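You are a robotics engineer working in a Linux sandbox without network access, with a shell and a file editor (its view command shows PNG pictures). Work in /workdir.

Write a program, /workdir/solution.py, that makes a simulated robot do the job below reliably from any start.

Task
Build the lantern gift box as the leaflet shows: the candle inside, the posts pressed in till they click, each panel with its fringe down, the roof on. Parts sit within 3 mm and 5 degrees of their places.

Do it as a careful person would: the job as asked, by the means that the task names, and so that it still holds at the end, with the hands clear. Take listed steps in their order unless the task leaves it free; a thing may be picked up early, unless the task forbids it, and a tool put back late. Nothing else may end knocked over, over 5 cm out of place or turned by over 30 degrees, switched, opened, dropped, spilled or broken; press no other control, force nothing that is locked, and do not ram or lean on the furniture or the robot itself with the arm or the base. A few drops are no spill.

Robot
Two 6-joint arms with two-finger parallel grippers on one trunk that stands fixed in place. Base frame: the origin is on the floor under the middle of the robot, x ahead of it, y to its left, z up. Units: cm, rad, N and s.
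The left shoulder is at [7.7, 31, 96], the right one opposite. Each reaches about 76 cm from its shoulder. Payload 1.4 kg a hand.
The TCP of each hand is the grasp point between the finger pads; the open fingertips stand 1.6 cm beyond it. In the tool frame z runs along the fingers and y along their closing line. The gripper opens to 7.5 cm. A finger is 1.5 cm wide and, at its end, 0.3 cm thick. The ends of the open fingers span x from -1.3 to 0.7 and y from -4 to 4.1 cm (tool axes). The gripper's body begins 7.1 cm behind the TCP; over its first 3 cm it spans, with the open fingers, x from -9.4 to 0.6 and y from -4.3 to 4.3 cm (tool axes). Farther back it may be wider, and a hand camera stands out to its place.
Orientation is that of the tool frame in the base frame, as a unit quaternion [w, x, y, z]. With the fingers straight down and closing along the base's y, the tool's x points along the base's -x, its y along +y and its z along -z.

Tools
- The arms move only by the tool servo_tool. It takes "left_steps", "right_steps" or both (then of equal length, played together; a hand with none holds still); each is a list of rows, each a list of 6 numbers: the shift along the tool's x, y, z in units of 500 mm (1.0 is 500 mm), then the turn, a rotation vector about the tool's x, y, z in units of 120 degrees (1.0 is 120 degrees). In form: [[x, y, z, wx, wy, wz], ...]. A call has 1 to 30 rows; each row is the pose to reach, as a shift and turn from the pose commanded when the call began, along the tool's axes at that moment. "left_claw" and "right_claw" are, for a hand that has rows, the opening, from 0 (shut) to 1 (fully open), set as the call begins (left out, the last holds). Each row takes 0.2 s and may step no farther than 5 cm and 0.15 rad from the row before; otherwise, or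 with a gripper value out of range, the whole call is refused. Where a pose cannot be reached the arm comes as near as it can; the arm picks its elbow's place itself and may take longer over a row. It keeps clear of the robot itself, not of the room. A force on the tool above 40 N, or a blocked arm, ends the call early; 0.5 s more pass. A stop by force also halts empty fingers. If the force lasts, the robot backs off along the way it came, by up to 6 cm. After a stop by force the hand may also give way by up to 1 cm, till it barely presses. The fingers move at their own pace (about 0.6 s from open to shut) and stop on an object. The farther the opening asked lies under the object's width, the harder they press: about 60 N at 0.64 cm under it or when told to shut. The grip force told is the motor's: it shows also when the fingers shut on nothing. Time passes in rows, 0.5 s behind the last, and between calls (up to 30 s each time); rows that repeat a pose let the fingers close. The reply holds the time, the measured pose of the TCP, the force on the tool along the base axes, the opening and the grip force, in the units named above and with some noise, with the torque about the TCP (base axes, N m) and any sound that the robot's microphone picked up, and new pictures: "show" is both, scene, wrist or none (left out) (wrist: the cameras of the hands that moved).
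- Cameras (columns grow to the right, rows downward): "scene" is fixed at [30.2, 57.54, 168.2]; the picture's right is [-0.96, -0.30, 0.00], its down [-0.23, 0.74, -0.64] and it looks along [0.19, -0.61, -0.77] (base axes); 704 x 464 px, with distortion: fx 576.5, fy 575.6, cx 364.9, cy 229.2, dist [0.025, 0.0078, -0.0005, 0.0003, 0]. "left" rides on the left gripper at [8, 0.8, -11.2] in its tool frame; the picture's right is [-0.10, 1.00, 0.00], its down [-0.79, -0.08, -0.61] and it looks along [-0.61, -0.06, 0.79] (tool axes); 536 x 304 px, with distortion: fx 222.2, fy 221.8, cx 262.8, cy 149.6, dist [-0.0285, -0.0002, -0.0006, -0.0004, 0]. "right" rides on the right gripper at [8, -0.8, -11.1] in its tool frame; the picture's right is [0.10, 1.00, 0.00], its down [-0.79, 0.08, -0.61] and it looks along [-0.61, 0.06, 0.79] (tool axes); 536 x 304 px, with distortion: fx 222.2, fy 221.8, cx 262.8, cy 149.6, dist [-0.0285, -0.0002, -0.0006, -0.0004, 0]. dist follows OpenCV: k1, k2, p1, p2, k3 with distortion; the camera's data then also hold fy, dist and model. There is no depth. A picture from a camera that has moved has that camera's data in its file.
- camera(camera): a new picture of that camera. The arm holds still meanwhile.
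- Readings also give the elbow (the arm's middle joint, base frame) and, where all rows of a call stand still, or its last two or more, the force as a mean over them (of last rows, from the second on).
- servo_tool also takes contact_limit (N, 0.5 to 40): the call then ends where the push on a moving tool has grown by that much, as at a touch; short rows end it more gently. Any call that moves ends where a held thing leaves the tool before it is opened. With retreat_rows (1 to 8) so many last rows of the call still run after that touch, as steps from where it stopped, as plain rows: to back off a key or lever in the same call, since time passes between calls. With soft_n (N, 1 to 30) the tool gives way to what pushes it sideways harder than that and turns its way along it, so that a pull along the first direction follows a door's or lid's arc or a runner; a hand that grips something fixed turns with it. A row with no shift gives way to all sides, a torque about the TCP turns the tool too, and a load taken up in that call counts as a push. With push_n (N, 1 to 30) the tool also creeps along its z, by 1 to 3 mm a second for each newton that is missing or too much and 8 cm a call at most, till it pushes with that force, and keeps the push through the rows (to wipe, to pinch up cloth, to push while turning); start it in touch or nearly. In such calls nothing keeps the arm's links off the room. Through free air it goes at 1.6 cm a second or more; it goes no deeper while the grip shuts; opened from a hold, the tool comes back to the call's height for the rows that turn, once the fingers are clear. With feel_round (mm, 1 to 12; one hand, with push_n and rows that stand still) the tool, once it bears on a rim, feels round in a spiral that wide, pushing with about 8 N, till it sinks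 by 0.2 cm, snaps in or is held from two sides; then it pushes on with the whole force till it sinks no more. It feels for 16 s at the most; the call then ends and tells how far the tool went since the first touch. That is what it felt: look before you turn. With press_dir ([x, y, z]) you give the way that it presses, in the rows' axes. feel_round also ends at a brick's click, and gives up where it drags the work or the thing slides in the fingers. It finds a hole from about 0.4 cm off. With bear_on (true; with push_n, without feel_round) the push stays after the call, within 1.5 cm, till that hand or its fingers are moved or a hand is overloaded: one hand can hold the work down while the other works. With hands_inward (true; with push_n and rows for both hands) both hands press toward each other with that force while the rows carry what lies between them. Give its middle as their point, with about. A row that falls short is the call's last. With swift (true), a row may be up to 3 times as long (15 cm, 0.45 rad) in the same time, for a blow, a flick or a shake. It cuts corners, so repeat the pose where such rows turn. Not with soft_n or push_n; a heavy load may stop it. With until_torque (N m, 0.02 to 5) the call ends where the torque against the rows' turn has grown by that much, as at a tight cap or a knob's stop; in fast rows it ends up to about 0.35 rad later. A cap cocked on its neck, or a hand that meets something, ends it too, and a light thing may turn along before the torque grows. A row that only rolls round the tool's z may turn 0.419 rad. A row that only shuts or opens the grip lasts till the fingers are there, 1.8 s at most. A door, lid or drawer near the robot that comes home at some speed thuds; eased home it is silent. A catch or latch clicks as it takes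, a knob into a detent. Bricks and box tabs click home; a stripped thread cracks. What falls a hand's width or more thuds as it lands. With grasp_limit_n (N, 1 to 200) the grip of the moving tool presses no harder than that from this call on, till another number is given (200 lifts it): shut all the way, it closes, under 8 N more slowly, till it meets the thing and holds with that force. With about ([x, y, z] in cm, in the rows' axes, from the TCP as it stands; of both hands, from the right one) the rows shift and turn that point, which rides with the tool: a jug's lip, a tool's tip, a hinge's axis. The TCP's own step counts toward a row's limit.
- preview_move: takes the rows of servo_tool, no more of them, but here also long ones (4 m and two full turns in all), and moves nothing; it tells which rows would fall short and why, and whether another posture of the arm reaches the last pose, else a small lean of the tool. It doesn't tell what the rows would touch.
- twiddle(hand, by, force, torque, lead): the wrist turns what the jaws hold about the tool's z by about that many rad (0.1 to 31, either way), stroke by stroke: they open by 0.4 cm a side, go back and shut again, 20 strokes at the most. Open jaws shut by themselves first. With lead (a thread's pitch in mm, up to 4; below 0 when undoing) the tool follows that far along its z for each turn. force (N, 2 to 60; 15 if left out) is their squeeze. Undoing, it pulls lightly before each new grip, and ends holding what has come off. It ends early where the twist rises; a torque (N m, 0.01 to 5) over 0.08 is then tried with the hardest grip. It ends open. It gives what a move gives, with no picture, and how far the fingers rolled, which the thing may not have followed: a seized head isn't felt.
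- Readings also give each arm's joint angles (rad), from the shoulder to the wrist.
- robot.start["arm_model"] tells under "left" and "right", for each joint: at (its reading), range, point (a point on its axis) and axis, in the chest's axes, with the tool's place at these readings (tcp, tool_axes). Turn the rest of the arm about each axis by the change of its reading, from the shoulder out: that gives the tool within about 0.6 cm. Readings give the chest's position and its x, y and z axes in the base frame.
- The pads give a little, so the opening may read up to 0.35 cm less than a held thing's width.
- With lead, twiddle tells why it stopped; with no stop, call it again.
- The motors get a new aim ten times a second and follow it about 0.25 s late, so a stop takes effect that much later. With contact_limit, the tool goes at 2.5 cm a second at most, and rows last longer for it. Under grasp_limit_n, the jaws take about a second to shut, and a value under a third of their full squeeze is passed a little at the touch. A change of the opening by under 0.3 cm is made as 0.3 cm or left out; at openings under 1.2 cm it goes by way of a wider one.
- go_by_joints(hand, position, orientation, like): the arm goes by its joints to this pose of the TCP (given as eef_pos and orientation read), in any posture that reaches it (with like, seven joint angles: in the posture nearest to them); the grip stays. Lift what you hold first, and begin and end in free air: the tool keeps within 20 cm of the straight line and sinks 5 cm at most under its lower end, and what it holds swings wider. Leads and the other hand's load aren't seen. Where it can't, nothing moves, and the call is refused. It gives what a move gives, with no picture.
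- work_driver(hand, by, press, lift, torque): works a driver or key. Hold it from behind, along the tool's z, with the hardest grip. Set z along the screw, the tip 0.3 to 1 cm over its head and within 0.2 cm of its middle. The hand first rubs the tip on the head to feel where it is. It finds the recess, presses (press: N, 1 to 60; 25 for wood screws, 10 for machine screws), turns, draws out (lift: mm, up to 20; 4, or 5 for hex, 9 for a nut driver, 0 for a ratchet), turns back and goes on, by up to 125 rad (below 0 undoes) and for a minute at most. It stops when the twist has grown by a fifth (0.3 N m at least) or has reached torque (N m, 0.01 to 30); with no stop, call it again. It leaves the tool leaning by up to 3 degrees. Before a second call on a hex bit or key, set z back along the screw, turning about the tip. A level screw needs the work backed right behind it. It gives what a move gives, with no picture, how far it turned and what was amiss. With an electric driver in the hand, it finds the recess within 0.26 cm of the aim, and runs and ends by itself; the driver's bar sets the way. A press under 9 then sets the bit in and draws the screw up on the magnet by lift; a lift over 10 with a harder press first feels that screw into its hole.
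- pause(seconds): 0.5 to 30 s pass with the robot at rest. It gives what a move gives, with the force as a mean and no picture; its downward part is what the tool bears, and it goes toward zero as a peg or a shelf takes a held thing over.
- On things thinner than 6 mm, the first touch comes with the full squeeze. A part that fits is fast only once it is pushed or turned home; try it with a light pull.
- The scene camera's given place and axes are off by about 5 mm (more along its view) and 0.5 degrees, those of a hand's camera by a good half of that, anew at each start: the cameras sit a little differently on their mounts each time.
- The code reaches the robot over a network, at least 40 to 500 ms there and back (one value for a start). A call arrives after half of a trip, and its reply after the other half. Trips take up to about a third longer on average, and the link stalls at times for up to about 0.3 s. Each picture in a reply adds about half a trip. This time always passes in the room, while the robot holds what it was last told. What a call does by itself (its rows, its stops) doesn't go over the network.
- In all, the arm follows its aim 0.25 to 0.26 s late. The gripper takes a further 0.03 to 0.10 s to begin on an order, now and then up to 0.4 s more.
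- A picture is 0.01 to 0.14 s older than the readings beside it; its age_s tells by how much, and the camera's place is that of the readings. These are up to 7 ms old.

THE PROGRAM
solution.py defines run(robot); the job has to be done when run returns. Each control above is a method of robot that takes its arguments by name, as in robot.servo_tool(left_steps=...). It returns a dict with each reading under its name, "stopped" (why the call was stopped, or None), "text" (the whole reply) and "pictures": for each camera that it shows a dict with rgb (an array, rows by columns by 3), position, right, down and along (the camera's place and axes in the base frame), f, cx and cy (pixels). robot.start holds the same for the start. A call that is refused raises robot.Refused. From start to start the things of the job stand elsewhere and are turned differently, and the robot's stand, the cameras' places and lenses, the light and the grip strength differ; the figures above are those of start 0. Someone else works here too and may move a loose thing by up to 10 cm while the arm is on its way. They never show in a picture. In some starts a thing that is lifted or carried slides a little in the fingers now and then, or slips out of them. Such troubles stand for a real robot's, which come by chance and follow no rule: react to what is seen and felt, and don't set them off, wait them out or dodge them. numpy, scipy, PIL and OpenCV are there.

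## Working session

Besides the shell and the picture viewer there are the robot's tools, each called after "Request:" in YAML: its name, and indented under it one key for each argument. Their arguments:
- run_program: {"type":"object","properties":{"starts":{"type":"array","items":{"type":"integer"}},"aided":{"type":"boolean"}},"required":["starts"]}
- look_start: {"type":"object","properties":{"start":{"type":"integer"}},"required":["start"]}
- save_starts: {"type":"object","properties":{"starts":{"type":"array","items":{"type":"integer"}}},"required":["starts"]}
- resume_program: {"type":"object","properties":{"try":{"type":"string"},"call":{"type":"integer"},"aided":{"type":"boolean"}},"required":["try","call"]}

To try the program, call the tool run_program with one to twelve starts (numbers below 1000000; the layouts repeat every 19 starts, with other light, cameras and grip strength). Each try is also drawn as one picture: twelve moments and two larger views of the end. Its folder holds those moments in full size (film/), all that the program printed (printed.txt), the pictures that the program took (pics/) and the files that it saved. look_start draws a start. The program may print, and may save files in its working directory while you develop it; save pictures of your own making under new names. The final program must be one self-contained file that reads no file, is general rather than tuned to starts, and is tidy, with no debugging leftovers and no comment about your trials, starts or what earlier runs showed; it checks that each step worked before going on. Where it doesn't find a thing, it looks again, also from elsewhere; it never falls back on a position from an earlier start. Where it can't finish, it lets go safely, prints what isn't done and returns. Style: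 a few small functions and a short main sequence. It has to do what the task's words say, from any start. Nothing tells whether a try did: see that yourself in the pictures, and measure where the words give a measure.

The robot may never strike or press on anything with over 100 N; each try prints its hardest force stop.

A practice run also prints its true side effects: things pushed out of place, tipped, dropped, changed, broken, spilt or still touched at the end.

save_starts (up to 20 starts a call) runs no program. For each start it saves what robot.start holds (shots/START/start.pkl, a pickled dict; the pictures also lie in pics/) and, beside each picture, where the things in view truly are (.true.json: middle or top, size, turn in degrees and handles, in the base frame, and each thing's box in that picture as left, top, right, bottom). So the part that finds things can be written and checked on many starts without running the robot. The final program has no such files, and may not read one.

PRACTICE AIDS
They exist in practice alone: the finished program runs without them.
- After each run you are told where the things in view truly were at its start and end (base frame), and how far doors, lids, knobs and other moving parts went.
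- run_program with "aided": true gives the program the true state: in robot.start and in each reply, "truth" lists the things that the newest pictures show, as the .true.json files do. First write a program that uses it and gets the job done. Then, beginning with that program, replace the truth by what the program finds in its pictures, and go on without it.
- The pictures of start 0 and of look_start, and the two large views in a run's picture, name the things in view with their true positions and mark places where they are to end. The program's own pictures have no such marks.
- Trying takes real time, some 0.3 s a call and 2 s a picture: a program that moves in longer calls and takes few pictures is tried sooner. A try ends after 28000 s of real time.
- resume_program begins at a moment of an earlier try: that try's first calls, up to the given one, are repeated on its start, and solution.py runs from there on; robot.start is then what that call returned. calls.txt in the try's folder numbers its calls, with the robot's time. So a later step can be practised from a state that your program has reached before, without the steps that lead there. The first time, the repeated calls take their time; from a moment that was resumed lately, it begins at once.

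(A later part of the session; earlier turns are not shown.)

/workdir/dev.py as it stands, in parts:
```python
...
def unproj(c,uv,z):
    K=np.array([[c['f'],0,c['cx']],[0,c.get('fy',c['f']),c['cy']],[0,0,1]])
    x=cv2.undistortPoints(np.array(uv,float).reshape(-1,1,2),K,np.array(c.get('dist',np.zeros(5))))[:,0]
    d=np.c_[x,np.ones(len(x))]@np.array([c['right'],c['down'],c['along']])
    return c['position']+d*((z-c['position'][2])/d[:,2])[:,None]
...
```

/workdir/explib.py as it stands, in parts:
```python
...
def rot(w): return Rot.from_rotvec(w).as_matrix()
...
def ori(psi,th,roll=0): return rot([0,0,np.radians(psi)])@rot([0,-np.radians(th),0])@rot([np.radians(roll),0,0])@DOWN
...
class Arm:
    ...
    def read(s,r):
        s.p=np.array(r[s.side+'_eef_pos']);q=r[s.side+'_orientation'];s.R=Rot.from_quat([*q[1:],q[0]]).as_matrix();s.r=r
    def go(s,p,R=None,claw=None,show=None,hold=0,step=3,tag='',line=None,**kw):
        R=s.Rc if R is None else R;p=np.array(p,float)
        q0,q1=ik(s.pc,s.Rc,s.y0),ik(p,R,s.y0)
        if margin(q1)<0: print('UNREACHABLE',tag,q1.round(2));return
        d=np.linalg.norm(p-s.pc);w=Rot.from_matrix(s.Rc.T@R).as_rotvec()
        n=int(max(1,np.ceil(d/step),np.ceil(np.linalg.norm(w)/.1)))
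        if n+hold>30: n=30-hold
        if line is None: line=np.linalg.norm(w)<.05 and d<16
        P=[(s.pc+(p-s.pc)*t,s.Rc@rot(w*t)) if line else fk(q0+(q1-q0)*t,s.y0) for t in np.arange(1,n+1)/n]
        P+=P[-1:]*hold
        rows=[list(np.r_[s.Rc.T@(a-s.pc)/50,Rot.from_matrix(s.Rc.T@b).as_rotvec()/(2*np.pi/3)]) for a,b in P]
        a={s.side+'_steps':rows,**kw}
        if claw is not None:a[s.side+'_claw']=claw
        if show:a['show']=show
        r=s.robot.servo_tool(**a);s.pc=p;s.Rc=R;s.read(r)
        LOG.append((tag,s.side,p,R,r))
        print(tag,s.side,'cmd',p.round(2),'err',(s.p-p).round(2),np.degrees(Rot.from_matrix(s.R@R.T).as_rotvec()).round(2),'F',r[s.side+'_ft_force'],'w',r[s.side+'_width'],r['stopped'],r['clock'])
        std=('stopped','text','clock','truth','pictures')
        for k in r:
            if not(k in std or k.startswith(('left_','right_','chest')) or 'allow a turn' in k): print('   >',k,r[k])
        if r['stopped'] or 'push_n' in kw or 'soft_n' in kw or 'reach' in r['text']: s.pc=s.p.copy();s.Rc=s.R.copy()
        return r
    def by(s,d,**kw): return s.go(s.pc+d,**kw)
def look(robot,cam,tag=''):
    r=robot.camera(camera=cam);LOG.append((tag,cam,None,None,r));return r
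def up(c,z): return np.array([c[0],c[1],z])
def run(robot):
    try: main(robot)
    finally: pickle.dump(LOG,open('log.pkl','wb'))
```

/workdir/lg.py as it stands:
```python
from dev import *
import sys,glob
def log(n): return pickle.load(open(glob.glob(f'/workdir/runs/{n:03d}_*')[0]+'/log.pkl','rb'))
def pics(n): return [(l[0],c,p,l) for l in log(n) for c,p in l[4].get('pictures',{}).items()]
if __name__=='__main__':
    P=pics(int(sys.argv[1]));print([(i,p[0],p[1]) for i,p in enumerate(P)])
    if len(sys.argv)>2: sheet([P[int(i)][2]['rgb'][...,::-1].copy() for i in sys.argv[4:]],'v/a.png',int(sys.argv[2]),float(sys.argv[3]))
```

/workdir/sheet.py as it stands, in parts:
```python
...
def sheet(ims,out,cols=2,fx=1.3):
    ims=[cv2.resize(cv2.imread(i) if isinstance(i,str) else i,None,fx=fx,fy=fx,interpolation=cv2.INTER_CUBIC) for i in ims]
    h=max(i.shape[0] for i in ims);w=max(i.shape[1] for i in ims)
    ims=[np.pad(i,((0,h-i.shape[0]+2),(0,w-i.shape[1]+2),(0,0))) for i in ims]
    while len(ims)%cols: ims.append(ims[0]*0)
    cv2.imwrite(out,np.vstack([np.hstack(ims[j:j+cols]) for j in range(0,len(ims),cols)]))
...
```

Request:
run_program:
  starts: [0,3,10]
  aided: true

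```text
start 0: the program ran to its end; ended at 163 s after 49 calls; force stops 0; side effects: none; picture: runs/004_start0/film.png
truly, at the start (base frame, cm): lantern base middle [44.3, 1.0, 75.2], turned -176.0 degrees; battery candle middle [67.0, 26.8, 76.8], turned -160.0 degrees; lantern panel middle [46.0, 23.7, 79.6], turned -121.0 degrees; lantern panel middle [49.2, 21.8, 79.6], turned -121.0 degrees; lantern panel middle [52.3, 19.8, 79.6], turned -121.0 degrees; lantern panel middle [55.5, 17.9, 79.6], turned -121.0 degrees; lantern roof middle [55.3, -38.9, 77.5], turned 16.0 degrees; lantern post middle [48.0, -12.9, 80.5], turned -98.0 degrees; lantern post middle [53.5, -13.7, 80.5], turned -98.0 degrees; lantern post middle [47.2, -18.5, 80.5], turned -98.0 degrees; lantern post middle [52.7, -19.3, 80.5], turned -98.0 degrees; panel rack middle [50.8, 20.8, 75.2], turned -121.0 degrees; yellow gift soap middle [49.0, 71.5, 75.6], turned 0.0 degrees
truly, at the end (base frame, cm): lantern base middle [44.3, 1.0, 75.2], turned -176.0 degrees; battery candle middle [67.0, 26.8, 76.8], turned -160.0 degrees; lantern panel middle [46.0, 23.7, 79.6], turned -121.0 degrees; lantern panel middle [49.2, 21.8, 79.6], turned -121.0 degrees; lantern panel middle [52.3, 19.8, 79.6], turned -121.0 degrees; lantern panel middle [55.5, 17.9, 79.6], turned -121.0 degrees; lantern roof middle [55.3, -38.9, 77.5], turned 16.0 degrees; lantern post middle [48.0, -12.9, 80.5], turned -98.0 degrees; lantern post middle [53.5, -13.7, 80.5], turned -98.0 degrees; lantern post middle [47.2, -18.5, 80.5], turned -98.0 degrees; lantern post middle [52.7, -19.3, 80.5], turned -98.0 degrees; panel rack middle [50.8, 20.8, 75.2], turned -121.0 degrees
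F [-0.5, 1.9, -0.2] w 7.5 None 90.5
cal left cmd [42.11 10.17 95.46] err [-0.02 -0.04  0.12] [ 0.35 -0.37  0.16] F [-1.1, 0.2, 0.0] w 7.5 None 94.5
cal left cmd [43.09 14.39 97.44] err [0.01 0.04 0.08] [ 0.08 -0.25  0.36] F [-0.5, -0.2, -0.5] w 7.5 None 96.3
cal left cmd [41.24 10.24 93.22] err [ 0.08  0.05 -0.17] [-0.12  0.41  0.  ] F [3.7, -0.8, 0.4] w 7.5 None 98.5
cal left cmd [44.39  4.2  94.01] err [0.08 0.15 0.21] [-0.06  0.3   0.01] F [3.1, -2.3, 0.8] w 7.5 None 100.5
cal left cmd [47.18 28.31 94.52] err [ 0.03  0.04 -0.33] [0.07 0.22 0.23] F [0.8, -0.5, -0.2] w 7.5 None 103.7
cal left cmd [46.11 30.12 95.35] err [-0.06 -0.22 -0.02] [ 0.1   0.04 -0.29] F [-5.2, 0.2, -1.5] w 7.5 None 105.8
cal left cmd [43.77 15.85 93.86] err [ 0.07  0.02 -0.11] [0.12 0.27 0.01] F [1.8, -0.6, 1.1] w 7.5 None 110.8
cal left cmd [45.49 23.6  94.09] err [ 0.    0.03 -0.2 ] [0.55 0.38 0.21] F [-0.2, 1.5, -0.7] w 7.5 None 115.6
cal left cmd [39.95 17.78 94.07] err [ 0.1   0.01 -0.1 ] [ 0.18  0.21 -0.06] F [-0.1, -0.6, -0.1] w 7.5 None 119.0
cal left cmd [41.62  3.85 93.19] err [0.12 0.16 0.17] [ 0.17 -0.14  0.17] F [2.9, -1.1, 1.0] w 7.5 None 121.8
cal left cmd [37.9   4.7  96.69] err [ 0.01  0.04 -0.31] [0.39 0.15 0.31] F [0.3, -0.3, -0.3] w 7.5 None 124.5
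cal left cmd [36.26 -0.27 94.33] err [ 0.02 -0.09 -0.03] [-0.37 -0.04 -0.14] F [-0.1, 1.0, -0.1] w 7.5 None 126.5
cal left cmd [36.75  7.3  96.14] err [ 0.09 -0.09 -0.09] [0.31 0.19 0.06] F [1.0, -1.6, -0.1] w 7.5 None 129.4
cal left cmd [42.86 12.09 92.26] err [-0.04  0.02  0.04] [ 0.18 -0.27  0.13] F [-0.4, -0.1, 0.1] w 7.5 None 132.8
cal left cmd [37.54  7.41 91.02] err [ 0.03  0.04 -0.18] [ 0.14  0.19 -0.01] F [1.5, -0.6, 0.6] w 7.5 None 136.6
cal left cmd [44.4  32.59 93.11] err [-0.09  0.17 -0.14] [ 0.26 -0.12  0.47] F [-1.9, -0.9, -0.5] w 7.5 None 139.8
cal left cmd [38.91 19.04 97.44] err [ 0.06  0.03 -0.21] [ 0.17  0.31 -0.09] F [-0.4, 0.3, -0.8] w 7.5 None 144.0
cal left cmd [36.99  6.51 98.23] err [-0.13  0.01  0.1 ] [-0.39 -0.02 -0.35] F [0.1, 1.0, -0.7] w 7.5 None 146.6
cal left cmd [43.28 19.74 93.12] err [ 0.11  0.15 -0.1 ] [0.23 0.38 0.24] F [0.9, -1.3, 1.0] w 7.5 None 149.2
cal left cmd [45.88 25.71 97.22] err [-0.03  0.04  0.07] [ 0.11 -0.18  0.35] F [-3.9, 0.6, -2.0] w 7.5 None 155.3
 left cmd [45.88 25.71 99.  ] err [ 0.01 -0.12 -0.08] [-0.04  0.29 -0.36] F [-4.1, 0.4, -1.9] w 7.5 None 159.1
 left cmd [27.34 44.82 96.12] err [ 0.35  0.15 -0.03] [0.23 0.23 0.12] F [1.1, -0.1, -0.9] w 7.5 None 161.9

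start 3: the program ran to its end; ended at 158 s after 49 calls; force stops 0; side effects: none; picture: runs/004_start3/film.png
truly, at the start (base frame, cm): lantern base middle [48.5, 5.6, 75.2], turned -27.0 degrees; battery candle middle [46.8, 43.7, 76.8], turned 23.0 degrees; lantern panel middle [54.4, 26.7, 79.6], turned -109.0 degrees; lantern panel middle [57.9, 25.5, 79.6], turned -109.0 degrees; lantern panel middle [61.4, 24.3, 79.6], turned -109.0 degrees; lantern panel middle [65.0, 23.2, 79.6], turned -109.0 degrees; lantern roof middle [57.0, -40.3, 77.5], turned 70.0 degrees; lantern post middle [48.9, -16.2, 80.5], turned -76.0 degrees; lantern post middle [54.3, -14.8, 80.5], turned -76.0 degrees; lantern post middle [50.2, -21.6, 80.5], turned -76.0 degrees; lantern post middle [55.6, -20.3, 80.5], turned -76.0 degrees; yellow gift soap middle [49.0, 71.5, 75.6], turned 0.0 degrees; panel rack middle [59.7, 24.9, 75.2], turned -109.0 degrees; post stand middle [52.2, -18.2, 75.1], turned -76.0 degrees
truly, at the end (base frame, cm): lantern base middle [48.5, 5.6, 75.2], turned -27.0 degrees; battery candle middle [46.8, 43.7, 76.8], turned 23.0 degrees; lantern panel middle [54.4, 26.7, 79.6], turned -109.0 degrees; lantern panel middle [57.9, 25.5, 79.6], turned -109.0 degrees; lantern panel middle [61.4, 24.3, 79.6], turned -109.0 degrees; lantern panel middle [65.0, 23.2, 79.6], turned -109.0 degrees; lantern roof middle [57.0, -40.3, 77.5], turned 70.0 degrees; lantern post middle [48.9, -16.2, 80.5], turned -76.0 degrees; lantern post middle [54.3, -14.8, 80.5], turned -76.0 degrees; lantern post middle [50.2, -21.6, 80.5], turned -76.0 degrees; lantern post middle [55.6, -20.3, 80.5], turned -76.0 degrees; yellow gift soap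 middle [49.0, 71.5, 75.6], turned 0.0 degrees; panel rack middle [59.7, 24.9, 75.2], turned -109.0 degrees; post stand middle [52.2, -18.2, 75.1], turned -76.0 degrees
.06 -0.12] [-0.12  0.18  0.17] F [-1.8, 3.2, -1.5] w 7.5 None 79.6
cal left cmd [45.28  9.12 94.09] err [0.02 0.02 0.07] [ 0.18 -0.13  0.35] F [-2.1, 0.4, -0.5] w 7.5 None 84.0
cal left cmd [37.76  5.8  94.07] err [ 0.02  0.07 -0.28] [0.1  0.37 0.08] F [0.1, -1.3, 0.5] w 7.5 None 87.0
cal left cmd [45.98  7.67 93.19] err [0.01 0.01 0.03] [ 0.16 -0.23 -0.23] F [-1.2, 1.2, -0.4] w 7.5 None 90.3
cal left cmd [41.71  8.64 96.69] err [ 0.04  0.01 -0.46] [0.47 0.49 0.05] F [0.5, -0.4, -1.1] w 7.5 None 92.5
cal left cmd [49.11 24.39 96.14] err [-0.05 -0.03 -0.33] [ 0.01  0.55 -0.03] F [-3.0, 1.1, -0.7] w 7.5 None 94.7
cal left cmd [51.81 34.23 92.26] err [0.06 0.   0.09] [ 0.36 -0.19  0.1 ] F [1.1, 0.3, 0.4] w 7.5 None 97.8
cal left cmd [50.37 25.77 91.02] err [-0.06  0.1  -0.29] [0.18 0.48 0.03] F [-1.6, -0.2, -0.6] w 7.5 None 101.2
cal left cmd [52.34 35.57 93.11] err [-0.02 -0.05  0.11] [0.32 0.01 0.29] F [-1.9, -1.1, -0.3] w 7.5 None 103.9
cal left cmd [48.36 21.79 97.44] err [ 0.09 -0.01 -0.17] [-0.16  0.1   0.02] F [0.9, 0.5, 0.5] w 7.5 None 107.7
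cal left cmd [31.02 -3.99 98.23] err [-0.11  0.   -0.06] [ 0.11  0.3  -0.38] F [0.2, 1.7, -0.7] w 7.5 None 111.0
cal left cmd [40.28  6.52 93.12] err [ 0.1   0.03 -0.28] [0.29 0.07 0.17] F [0.6, -0.2, -0.9] w 7.5 None 113.0
cal left cmd [46.48 12.57 97.22] err [ 0.03 -0.01 -0.03] [0.09 0.2  0.25] F [-0.4, 0.0, 0.3] w 7.5 None 118.6
cal left cmd [34.98  7.   94.37] err [ 0.01 -0.09 -0.13] [ 0.31  0.27 -0.17] F [0.1, 1.3, -0.1] w 7.5 None 123.5
cal left cmd [47.02  6.81 93.04] err [ 0.02 -0.09  0.02] [ 0.04 -0.26  0.17] F [5.2, -3.8, 1.6] w 7.5 None 129.3
cal left cmd [43.14  8.88 93.63] err [-0.06 -0.13 -0.25] [ 0.12  0.28 -0.25] F [1.1, -0.5, 1.2] w 7.5 None 132.8
cal left cmd [36.53 35.11 98.73] err [ 0.03 -0.07 -0.13] [0.17 0.39 0.25] F [1.4, 0.3, 0.1] w 7.5 None 135.8
cal left cmd [56.46 24.1  92.81] err [0.04 0.04 0.2 ] [-0.06 -0.62 -0.19] F [-3.2, 0.6, -0.8] w 7.5 None 139.8
cal left cmd [52.91 32.74 93.4 ] err [ 0.01 -0.01 -0.29] [0.16 0.49 0.08] F [2.0, 0.1, 0.2] w 7.5 None 144.9
cal left cmd [50.72 26.75 94.07] err [ 0.04  0.   -0.22] [0.09 0.33 0.04] F [1.3, 0.9, 1.4] w 7.5 None 147.7
cal left cmd [52.92 20.28 96.51] err [ 0.08 -0.04  0.02] [ 0.03 -0.42 -0.25] F [0.6, 0.0, 0.1] w 7.5 None 151.3
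 left cmd [52.92 20.28 99.  ] err [ 0.08  0.04 -0.3 ] [0.06 0.51 0.25] F [3.3, -1.0, 2.0] w 7.5 None 154.2
 left cmd [26.55 45.52 96.28] err [ 0.08  0.07 -0.07] [0.11 0.11 0.11] F [0.6, 1.0, -0.2] w 7.5 None 157.5

start 10: the program ran to its end; ended at 142 s after 49 calls; force stops 0; side effects: none; picture: runs/004_start10/film.png
truly, at the start (base frame, cm): lantern base middle [52.0, 9.5, 75.2], turned 33.0 degrees; battery candle middle [51.0, 46.1, 76.8], turned -34.0 degrees; lantern panel middle [44.0, 29.2, 79.6], turned -105.0 degrees; lantern panel middle [47.6, 28.3, 79.6], turned -105.0 degrees; lantern panel middle [51.1, 27.3, 79.6], turned -105.0 degrees; lantern panel middle [54.7, 26.4, 79.6], turned -105.0 degrees; lantern roof middle [60.2, -33.5, 77.5], turned 65.0 degrees; lantern post middle [47.1, -6.9, 80.5], turned -76.0 degrees; lantern post middle [52.5, -5.6, 80.5], turned -76.0 degrees; lantern post middle [48.4, -12.3, 80.5], turned -76.0 degrees; lantern post middle [53.8, -11.0, 80.5], turned -76.0 degrees; panel rack middle [49.3, 27.8, 75.2], turned -105.0 degrees; yellow gift soap middle [44.0, 76.5, 75.6], turned 0.0 degrees
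truly, at the end (base frame, cm): lantern base middle [52.0, 9.5, 75.2], turned 33.0 degrees; battery candle middle [51.0, 46.1, 76.8], turned -34.0 degrees; lantern panel middle [44.0, 29.2, 79.6], turned -105.0 degrees; lantern panel middle [47.6, 28.3, 79.6], turned -105.0 degrees; lantern panel middle [51.1, 27.3, 79.6], turned -105.0 degrees; lantern panel middle [54.7, 26.4, 79.6], turned -105.0 degrees; lantern roof middle [60.2, -33.5, 77.5], turned 65.0 degrees; lantern post middle [47.1, -6.9, 80.5], turned -76.0 degrees; lantern post middle [52.5, -5.6, 80.5], turned -76.0 degrees; lantern post middle [48.4, -12.3, 80.5], turned -76.0 degrees; lantern post middle [53.8, -11.0, 80.5], turned -76.0 degrees; panel rack middle [49.3, 27.8, 75.2], turned -105.0 degrees
.0, 0.3] w 7.5 None 76.2
cal left cmd [50.06 10.65 93.04] err [ 0.04 -0.06  0.17] [-0.25 -0.14 -0.11] F [-1.0, -0.7, 0.5] w 7.5 None 81.7
cal left cmd [46.04 12.02 93.63] err [-0.03 -0.04 -0.24] [ 0.1   0.54 -0.59] F [0.9, -0.7, 1.2] w 7.5 None 85.0
cal left cmd [32.29 25.51 98.73] err [-0.13 -0.24  0.03] [-0.18 -0.1   0.13] F [0.7, -0.6, 0.1] w 7.5 None 87.3
cal left cmd [48.21 10.89 92.81] err [-0.07  0.13  0.11] [-0.33 -0.28 -0.24] F [-2.8, -0.3, -1.1] w 7.5 None 91.2
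cal left cmd [42.15 35.36 93.4 ] err [ 0.1   0.25 -0.18] [0.12 0.26 0.16] F [1.2, -0.3, -0.2] w 7.5 None 95.5
cal left cmd [40.23 29.08 94.07] err [ 0.09  0.06 -0.05] [-0.06  0.32 -0.23] F [1.0, 1.0, 0.9] w 7.5 None 98.2
cal left cmd [42.04 22.08 97.3 ] err [-0.09 -0.11 -0.07] [-0.14 -0.21 -0.23] F [-0.7, 0.1, -0.3] w 7.5 None 101.1
cal left cmd [46.37 19.56 98.89] err [-0.13  0.01  0.08] [ 0.18  0.04 -0.31] F [-1.7, -0.2, -0.9] w 7.5 None 103.2
cal left cmd [42.76 22.92 96.51] err [-0.1   0.15 -0.21] [0.14 0.12 0.2 ] F [3.6, -1.3, 2.1] w 7.5 None 104.7
cal left cmd [51.09 21.23 95.24] err [-0.19  0.1   0.2 ] [ 0.12 -0.17  0.18] F [-1.2, -0.6, 0.6] w 7.5 None 110.4
cal left cmd [53.05 18.92 91.78] err [-0.15  0.04  0.38] [-0.31  0.21 -0.19] F [-1.2, -0.2, -0.3] w 7.5 None 111.7
cal left cmd [44.91 13.12 95.64] err [-0.07 -0.19 -0.2 ] [-0.18  0.37 -0.23] F [2.6, -1.9, -0.1] w 7.5 None 114.4
cal left cmd [33.72 -2.23 98.82] err [-0.02  0.01  0.06] [-0.    0.48 -0.11] F [1.0, -2.4, 0.9] w 7.5 None 117.6
cal left cmd [43.23 11.13 92.88] err [-0.04 -0.15 -0.15] [0.17 0.09 0.02] F [1.5, -0.8, 0.3] w 7.5 None 120.9
cal left cmd [38.14 15.28 98.46] err [ 0.05 -0.14  0.01] [ 0.14 -0.11 -0.45] F [0.4, 0.2, 0.4] w 7.5 None 123.0
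cal left cmd [47.84 35.22 93.87] err [-0.15  0.12  0.12] [ 0.12 -0.23  0.07] F [-1.6, -0.2, 0.7] w 7.5 None 126.5
cal left cmd [30.94 29.55 97.69] err [ 0.04 -0.29 -0.1 ] [-0.28  0.19 -0.1 ] F [0.5, 0.0, 0.7] w 7.5 None 129.6
cal left cmd [45.59 23.82 96.22] err [-0.38 -0.17 -0.19] [-0.21 -0.21  0.  ] F [-1.4, -0.2, -0.2] w 7.5 None 131.7
cal left cmd [35.57 39.66 96.64] err [-0.01  0.07 -0.08] [0.27 0.18 0.29] F [0.6, -0.1, 0.6] w 7.5 None 134.2
cal left cmd [47.99 21.95 93.75] err [ 0.04 -0.01  0.28] [-0.17  0.09 -0.27] F [-5.7, 1.0, -1.6] w 7.5 None 136.7
 left cmd [47.99 21.95 99.  ] err [ 0.15 -0.07  0.  ] [ 0.32  0.18 -0.4 ] F [4.5, -1.1, 1.4] w 7.5 None 138.4
 left cmd [25.14 48.02 96.2 ] err [ 0.03  0.22 -0.13] [ 0.23 -0.23  0.11] F [0.8, -0.4, -0.4] w 7.5 None 141.4
```

```bash
cd /workdir; ls runs; python3 - <<'E'
from lg import *
P=pics(3)
a=P[8][2]['rgb'][0:170,130:420,::-1];b=P[4][2]['rgb'][0:170,130:420,::-1]
sheet([a.copy(),b.copy()],'v/a.png',1,4)
E
```

```text
002_start0
003_start0
004_start0
004_start10
004_start3
```

View /workdir/v/a.png

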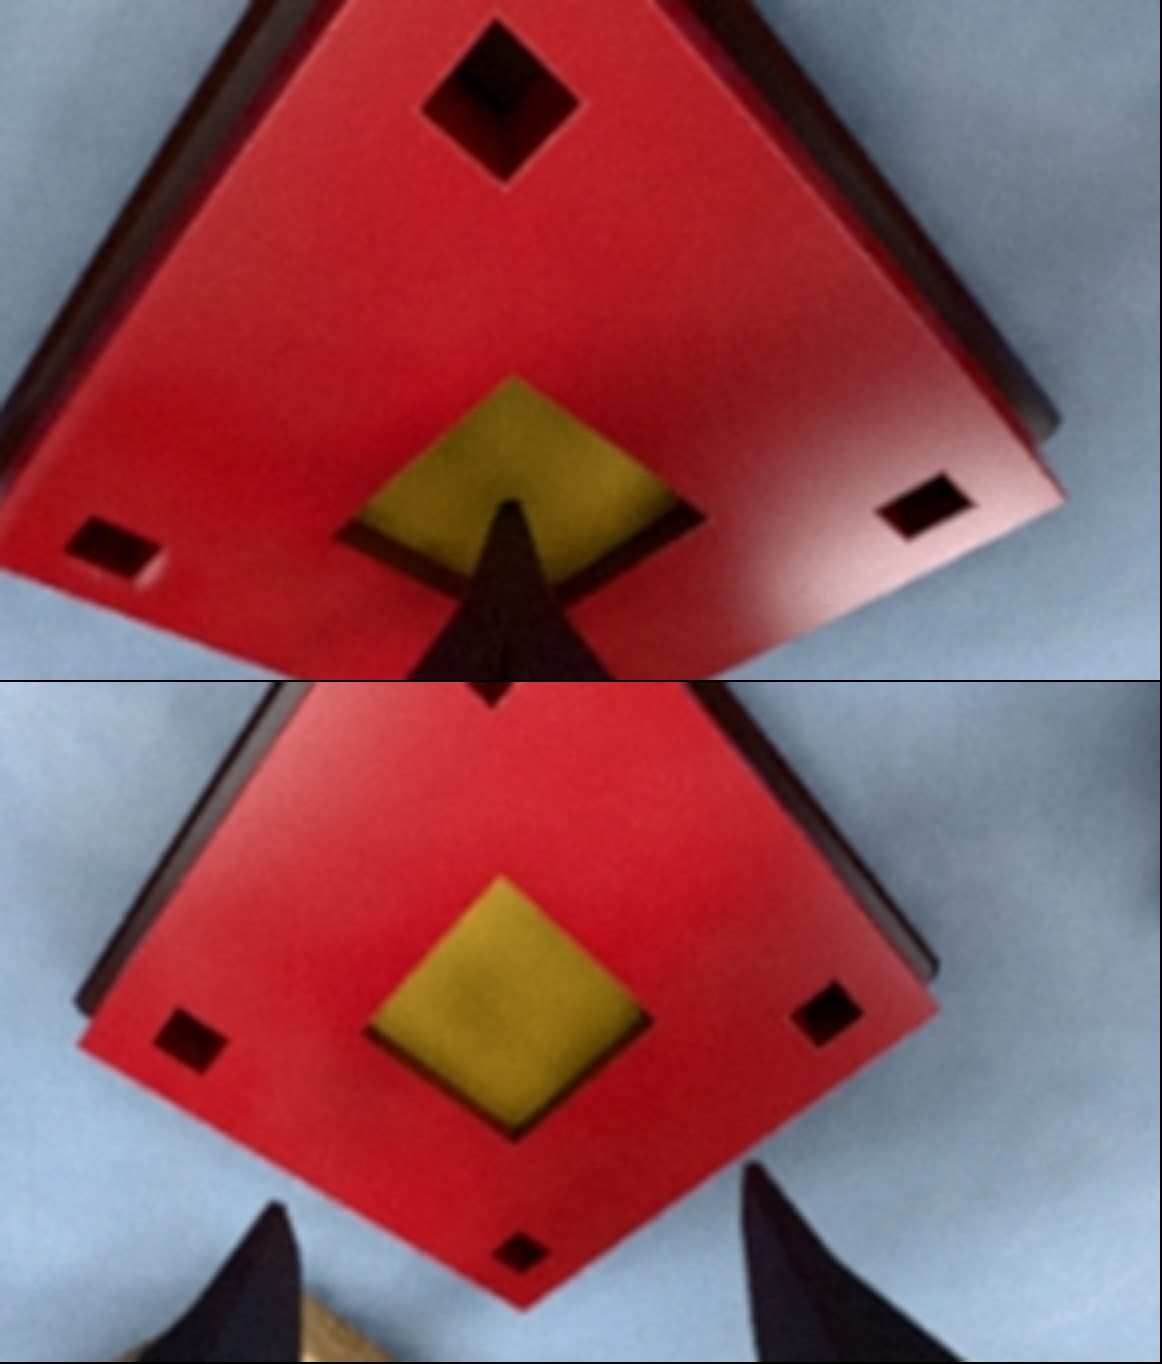

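```bash
cd /workdir; python3 - <<'E'
from lg import *
P=pics(3);c=P[4][2]
pts=np.array([(79,1044),(523,1311),(940,1008),(180,1008),(228,1041),(203,1075),(153,1042),(835,982),(862,1013),(820,1048),(791,1018),(520,1232),(549,1252),(522,1273),(492,1253),(501,876),(654,1020),(515,1143),(362,1032)],float)
uv=(pts-[0,682]+.5)/4-.5+[130,0]
X=unproj(c,uv,76.4)[:,:2];C=(X[0]+X[2])/2;d=X[1]-X[0];a=np.arctan2(d[1],d[0])
print(C,np.degrees(a));print((X-C)@rot([0,0,a])[:2,:2])
L=pickle.load(open('runs/004_start3/log.pkl','rb'))
ims=[l[4]['pictures'][l[1]]['rgb'][...,::-1].copy() for l in L if l[0]=='cal']
sheet([ims[i] for i in (6,7,8,9,17,18,28,29)],'v/a.png',2,1.2)
E
```

```text
[43.9  0.8] 4.927650773715609
[[-6.42 -6.35]
 [ 6.21 -6.35]
 [ 6.42  6.35]
 [-5.2  -4.15]
 [-4.09 -4.18]
 [-4.08 -5.3 ]
 [-5.26 -5.26]
 [ 4.31  5.2 ]
 [ 5.31  5.18]
 [ 5.36  4.11]
 [ 4.31  4.11]
 [ 4.15 -4.17]
 [ 5.19 -4.19]
 [ 5.18 -5.24]
 [ 4.1  -5.21]
 [-2.05  2.25]
 [ 2.23  2.16]
 [ 2.19 -2.14]
 [-2.1  -2.12]]
```

View /workdir/v/a.png

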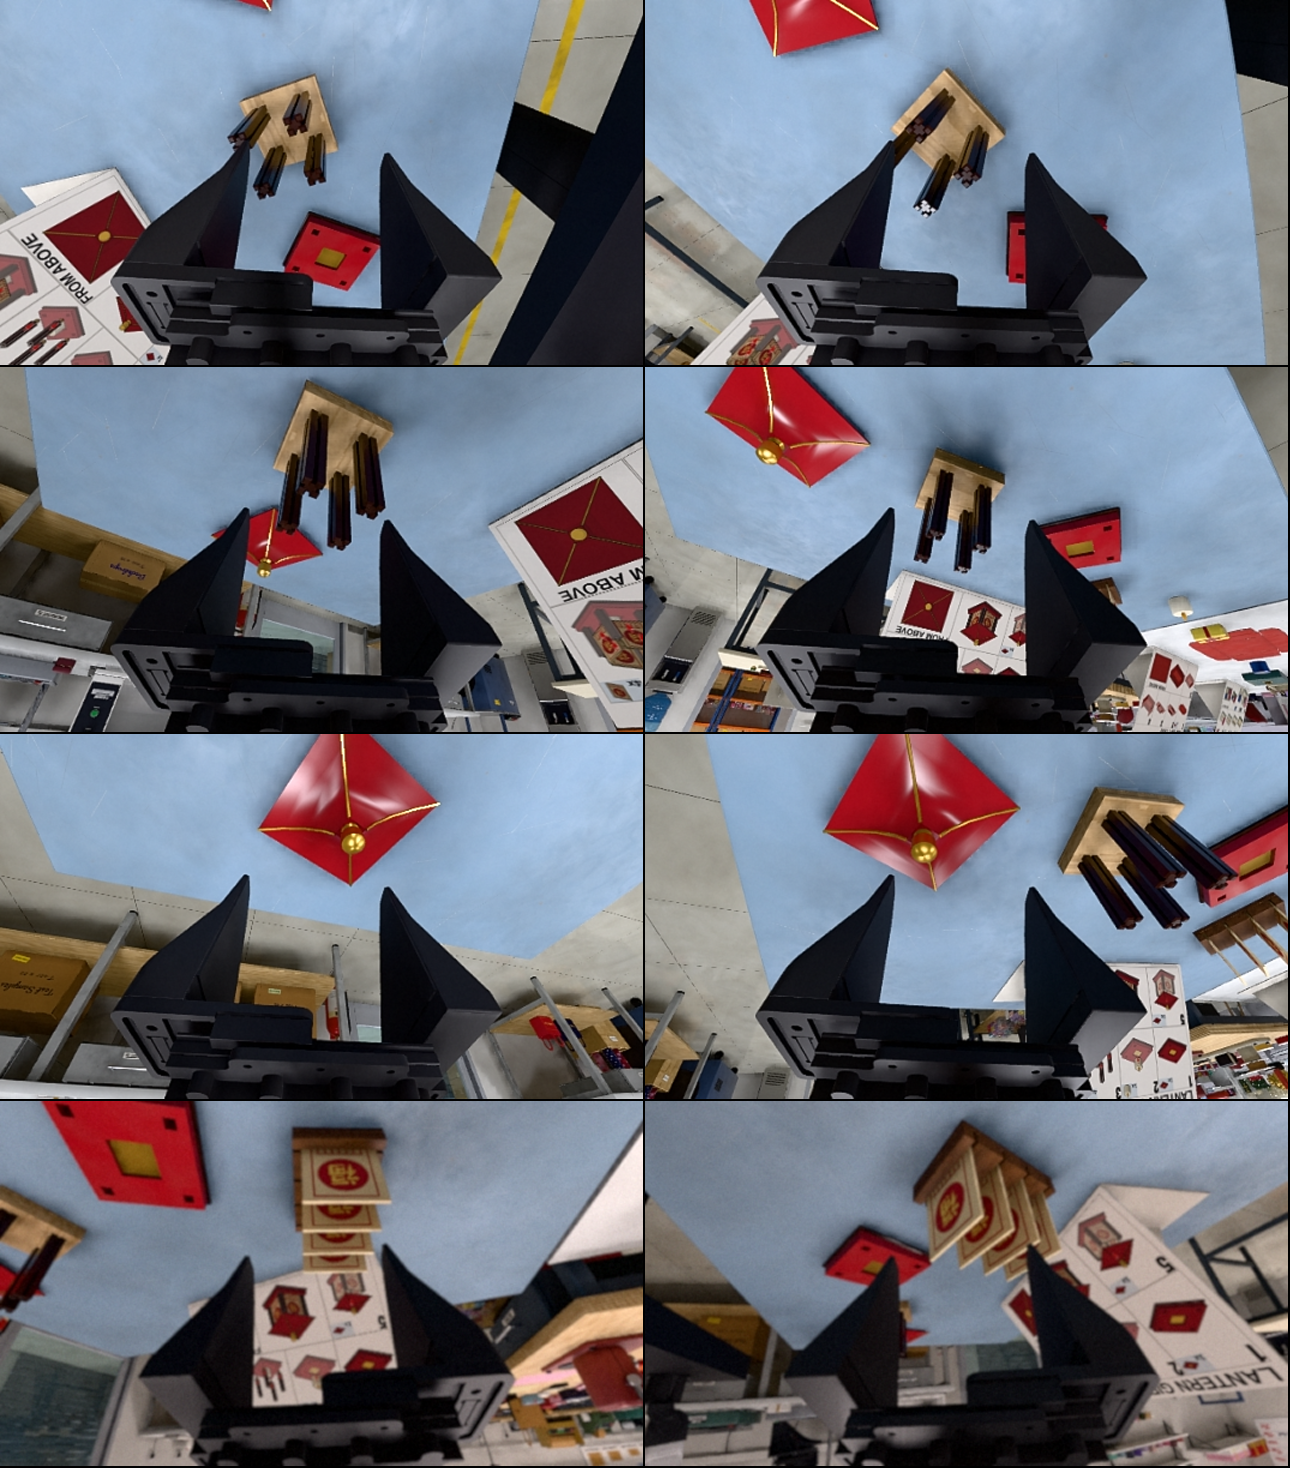

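```bash
cd /workdir; python3 - <<'E'
s=open('explib.py').read()
s=s.replace("def run(robot):\n    try: main(robot)","""def camgo(A,pos,psi,th,**kw):
    R=ori(psi,th);return A.go(np.array(pos)-8*R[:,0]+11.2*R[:,2]-(.8 if A.side=='left' else -.8)*R[:,1],R,**kw)
OUT=open('out.txt','w')
def print(*a): OUT.write(' '.join(map(str,a))+'\\n');OUT.flush()
def run(robot):
    try: main(robot)""").replace("print('UNREACHABLE',tag,q1.round(2));return","raise Exception(('UNREACHABLE',tag,p,q1.round(2)))")
open('explib.py','w').write(s)
E
cat > e.py <<'E'
def main(robot):
    L,R=Arm(robot,'left'),Arm(robot,'right')
    p=np.array([48.2,-12.8,0])
    L.go(up(p,97),ori(-45,55),claw=.5);L.go(up(p,89),ori(-8,45),show='wrist');L.go(up(p,84.2),step=1,show='wrist',hold=2)
    L.by([0,0,0],claw=0,hold=4,show='wrist');L.by([0,0,4],step=1,show='wrist')
    L.go([36,0,97],ori(-8,20),show='wrist')
    camgo(R,[36,-22,99],80,25,show='wrist',claw=1)
    camgo(R,[35,-13,92],80,30,show='wrist',tag='side')
    camgo(R,[35.5,-9,89.5],80,30,show='wrist',tag='side')
    L.go([36,0,97],ori(-53,20),show='wrist');look(robot,'right')
    camgo(R,[36,-22,99],80,25)
    L.go([36,0,97],ori(-45,20))
    L.go([38,8,100],ori(-45,20))
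    L.go([38,8,104],ori(-75,75))
    R.go(*R.home)
    rc=np.array([55.3,-38.9,0])
    R.go(up(rc,92),ori(-10,25),show='wrist');R.go(up(rc,83),show='wrist');R.go(up(rc,80),step=1,show='wrist')
    R.by([0,0,0],claw=0,hold=4,show='wrist');R.by([0,0,3],step=1,show='wrist');R.go(up(rc,95),ori(-10,30),show='wrist')
    L.go([36,30,100],ori(-40,30))
    R.go([42,-18,106],ori(20,40));R.go([40,-10,112],ori(70,80),show='both')
    camgo(L,[38,24,103],-80,55,show='wrist',tag='under')
    camgo(L,[48,18,99],-95,55,show='both',tag='under')
E
cat explib.py e.py > solution.py; cat > dry.py <<'E'
import pickle,numpy as np,sys
exec(open('solution.py').read().replace("'out.txt'","'/tmp/out.txt'").replace("'log.pkl'","'/tmp/log.pkl'"))
class Fake:
    start=pickle.load(open('shots/0/start.pkl','rb'))
    def servo_tool(s,**k):
        for a in k:
            if a.endswith('steps'):
                r=np.vstack([np.zeros(6),k[a]]);d=np.diff(r,axis=0)
                assert np.linalg.norm(d[:,:3],axis=1).max()*50<5 and np.linalg.norm(d[:,3:],axis=1).max()*2.09<.15
        return s.start
    def camera(s,**k): return s.start
run(Fake())
E
python3 dry.py
```

```text
(no output)
```

Request:
run_program:
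  starts: [0]

```text
start 0: the program ran to its end; ended at 68 s after 27 calls; force stops 0; side effects: ln post0 is still touched; picture: runs/005_start0/film.png
truly, at the start (base frame, cm): lantern base middle [44.3, 1.0, 75.2], turned -176.0 degrees; battery candle middle [67.0, 26.8, 76.8], turned -160.0 degrees; lantern panel middle [46.0, 23.7, 79.6], turned -121.0 degrees; lantern panel middle [49.2, 21.8, 79.6], turned -121.0 degrees; lantern panel middle [52.3, 19.8, 79.6], turned -121.0 degrees; lantern panel middle [55.5, 17.9, 79.6], turned -121.0 degrees; lantern roof middle [55.3, -38.9, 77.5], turned 16.0 degrees; lantern post middle [48.0, -12.9, 80.5], turned -98.0 degrees; lantern post middle [53.5, -13.7, 80.5], turned -98.0 degrees; lantern post middle [47.2, -18.5, 80.5], turned -98.0 degrees; lantern post middle [52.7, -19.3, 80.5], turned -98.0 degrees; panel rack middle [50.8, 20.8, 75.2], turned -121.0 degrees; yellow gift soap middle [49.0, 71.5, 75.6], turned 0.0 degrees
truly, at the end (base frame, cm): lantern base middle [44.3, 1.0, 75.2], turned -176.0 degrees; battery candle middle [67.0, 26.8, 76.8], turned -160.0 degrees; lantern panel middle [46.0, 23.7, 79.6], turned -121.0 degrees; lantern panel middle [49.2, 21.8, 79.6], turned -121.0 degrees; lantern panel middle [52.3, 19.8, 79.6], turned -121.0 degrees; lantern panel middle [55.5, 17.9, 79.6], turned -121.0 degrees; lantern roof middle [54.5, -38.1, 77.5], turned 13.0 degrees; lantern post middle [46.0, 4.5, 94.8], turned 176.0 degrees; lantern post middle [53.4, -13.6, 80.5], turned -98.0 degrees; lantern post middle [47.1, -18.3, 80.5], turned -98.0 degrees; lantern post middle [52.6, -19.1, 80.5], turned -98.0 degrees; panel rack middle [50.8, 20.8,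 75.2], turned -121.0 degrees; post stand middle [50.2, -16.0, 75.1], turned -98.0 degrees; leaflet middle [83.5, -5.2, 87.3], turned -100.0 degrees
```

```bash
cd /workdir; cut -c1-150 runs/005_start0/out.txt | sed -n '3,6p;18,22p'; python3 - <<'E'
from lg import *
P=pics(5);print([(i,p[0],p[1]) for i,p in enumerate(P)])
sheet([p[2]['rgb'][...,::-1].copy() for p in P if p[1]!='scene' ][2:],'v/a.png',3,.85)
E
```

```text
 left cmd [ 48.2 -12.8  84.2] err [ 0.21 -0.01  0.41] [-0.2  0.   0.1] F [-0.3, -0.7, 0.8] w 3.8 None 9.9
 left cmd [ 48.2 -12.8  84.2] err [0.24 0.02 0.21] [-0.35 -0.03  0.15] F [0.8, -0.9, 0.7] w 1.72 None 12.3
 left cmd [ 48.2 -12.8  88.2] err [ 0.02  0.23 -0.69] [0.46 0.58 0.11] F [-0.7, 1.6, -0.9] w 1.72 None 14.3
 left cmd [36.  0. 97.] err [ 0.15 -0.15 -0.13] [ 0.28 -0.34 -0.33] F [3.5, -2.4, 0.4] w 1.72 None 17.0
 left cmd [ 38.   8. 104.] err [ 0.   -0.05 -0.22] [0.45 0.72 0.27] F [0.9, -0.1, 0.9] w 1.72 None 35.0
 right cmd [ 24.9  -47.88 100.25] err [ 0.5   0.28 -0.42] [0.35 0.12 1.03] F [-0.1, -0.1, 0.0] w 7.5 None 39.0
 right cmd [ 55.3 -38.9  92. ] err [-0.1   0.91 -0.08] [-0.05  0.45  1.4 ] F [-4.5, 0.8, -1.2] w 7.5 None 42.1
 right cmd [ 55.3 -38.9  83. ] err [0.21 0.85 0.29] [-0.   -0.26  1.43] F [1.6, 0.2, 0.7] w 7.5 None 44.0
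 right cmd [ 55.3 -38.9  80. ] err [0.23 0.79 0.02] [-0.   -0.26  1.43] F [0.3, 0.0, 0.2] w 7.5 None 45.8
[(0, '', 'left'), (1, '', 'left'), (2, '', 'left'), (3, '', 'left'), (4, '', 'left'), (5, '', 'right'), (6, 'side', 'right'), (7, 'side', 'right'), (8, '', 'left'), (9, '', 'right'), (10, '', 'right'), (11, '', 'right'), (12, '', 'right'), (13, '', 'right'), (14, '', 'right'), (15, '', 'right'), (16, '', 'scene'), (17, '', 'right'), (18, 'under', 'left'), (19, 'under', 'scene'), (20, 'under', 'left')]
```

View /workdir/v/a.png

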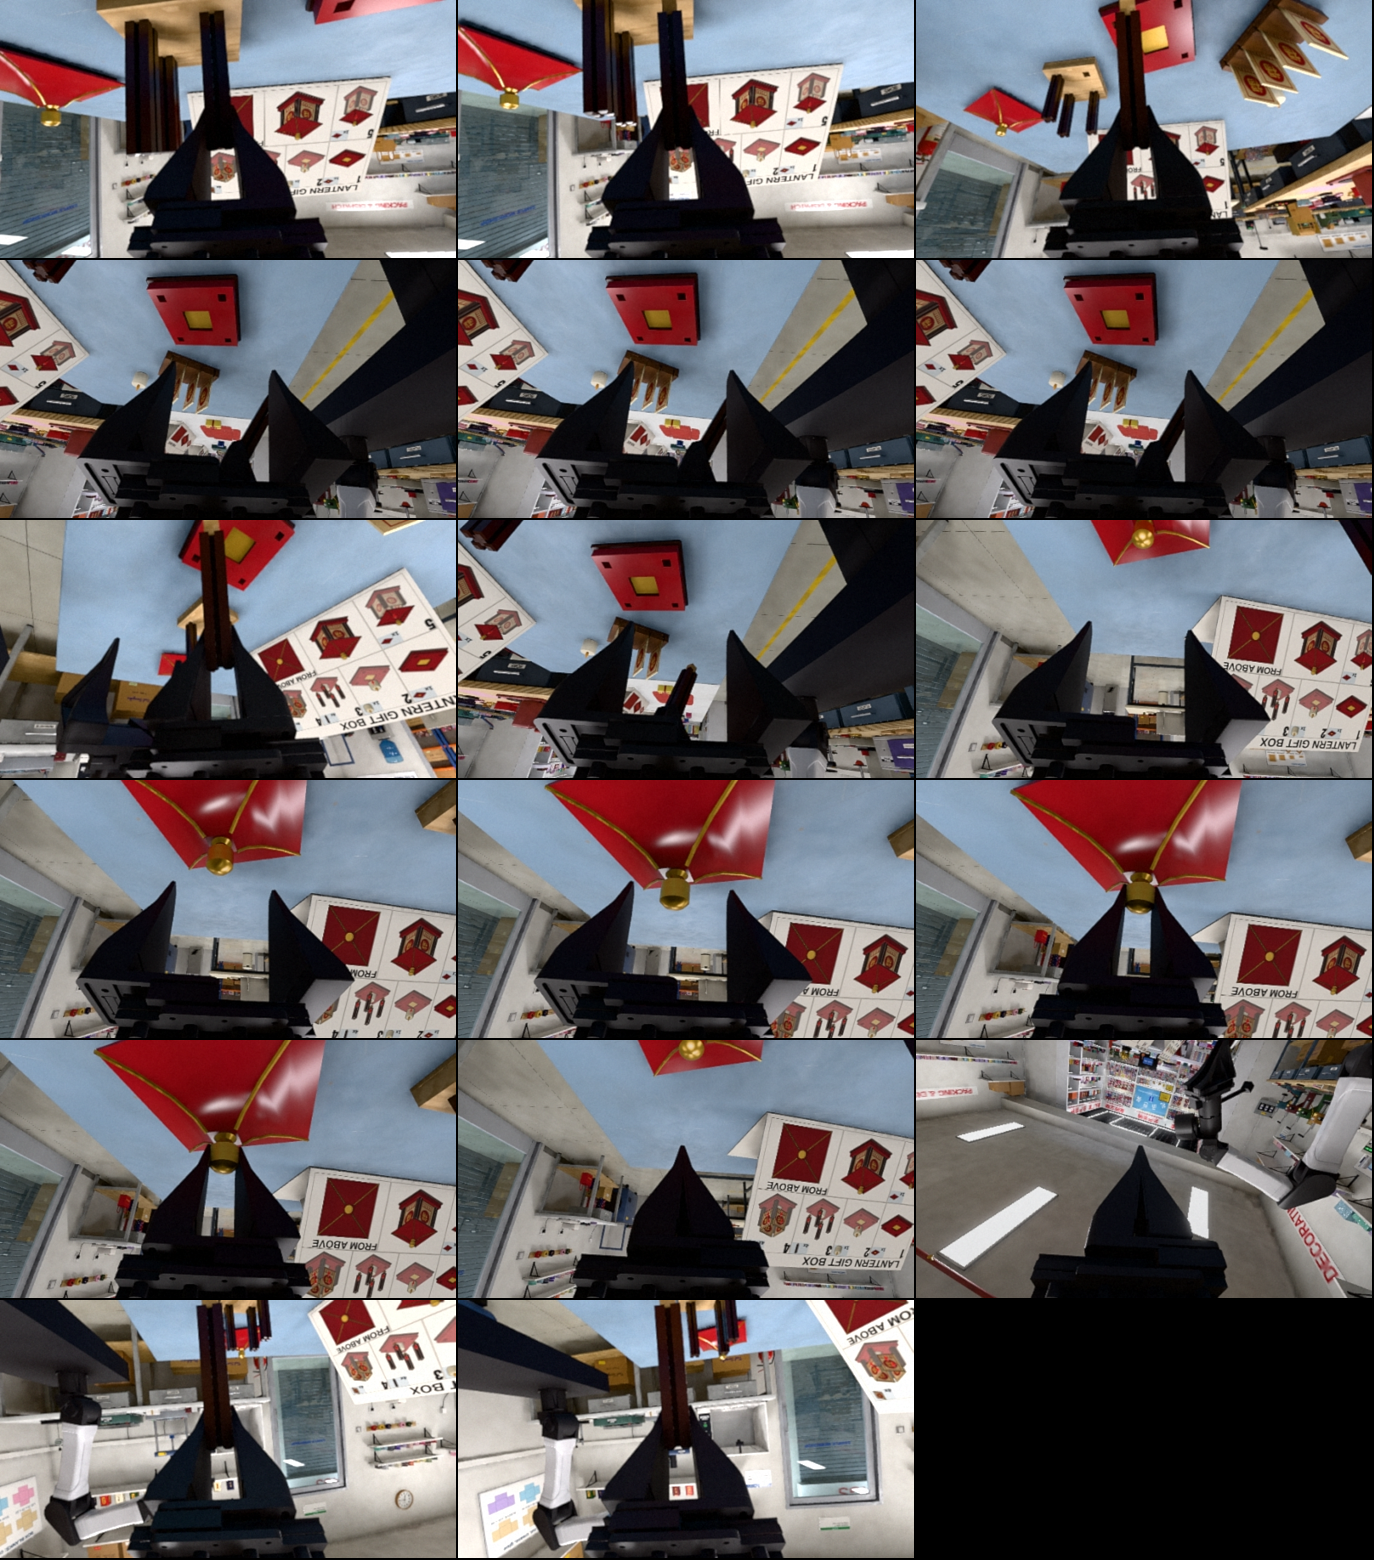

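```bash
cd /workdir; grep '>' runs/005_start0/out.txt | cut -c1-250; python3 - <<'E'
from lg import *
P=pics(5)
g=lambda im:(255*(im/255.)**.55).astype(np.uint8)[...,::-1].copy()
sheet([g(P[8][2]['rgb'][0:190,200:300]),g(P[3][2]['rgb'][0:190,200:300]),g(P[4][2]['rgb'][0:190,200:300])],'v/a.png',3,4.5)
E
```

```text
   > right hand out of reach, approached as far as the arm can row 1 (row 1: the arm would meet the other arm; short by 2.6 cm and 0.017 rad)
   > the right forearm leant on something, up to 5 N 
   > right hand out of reach, approached as far as the arm can row 1 (row 1: the arm would meet the other arm; short by 2.8 cm and 0.017 rad)
   > the right forearm leant on something, up to 4 N 
   > stopped in row 3 (right hand) the held thing left the tool; the commanded pose is now the measured one
```

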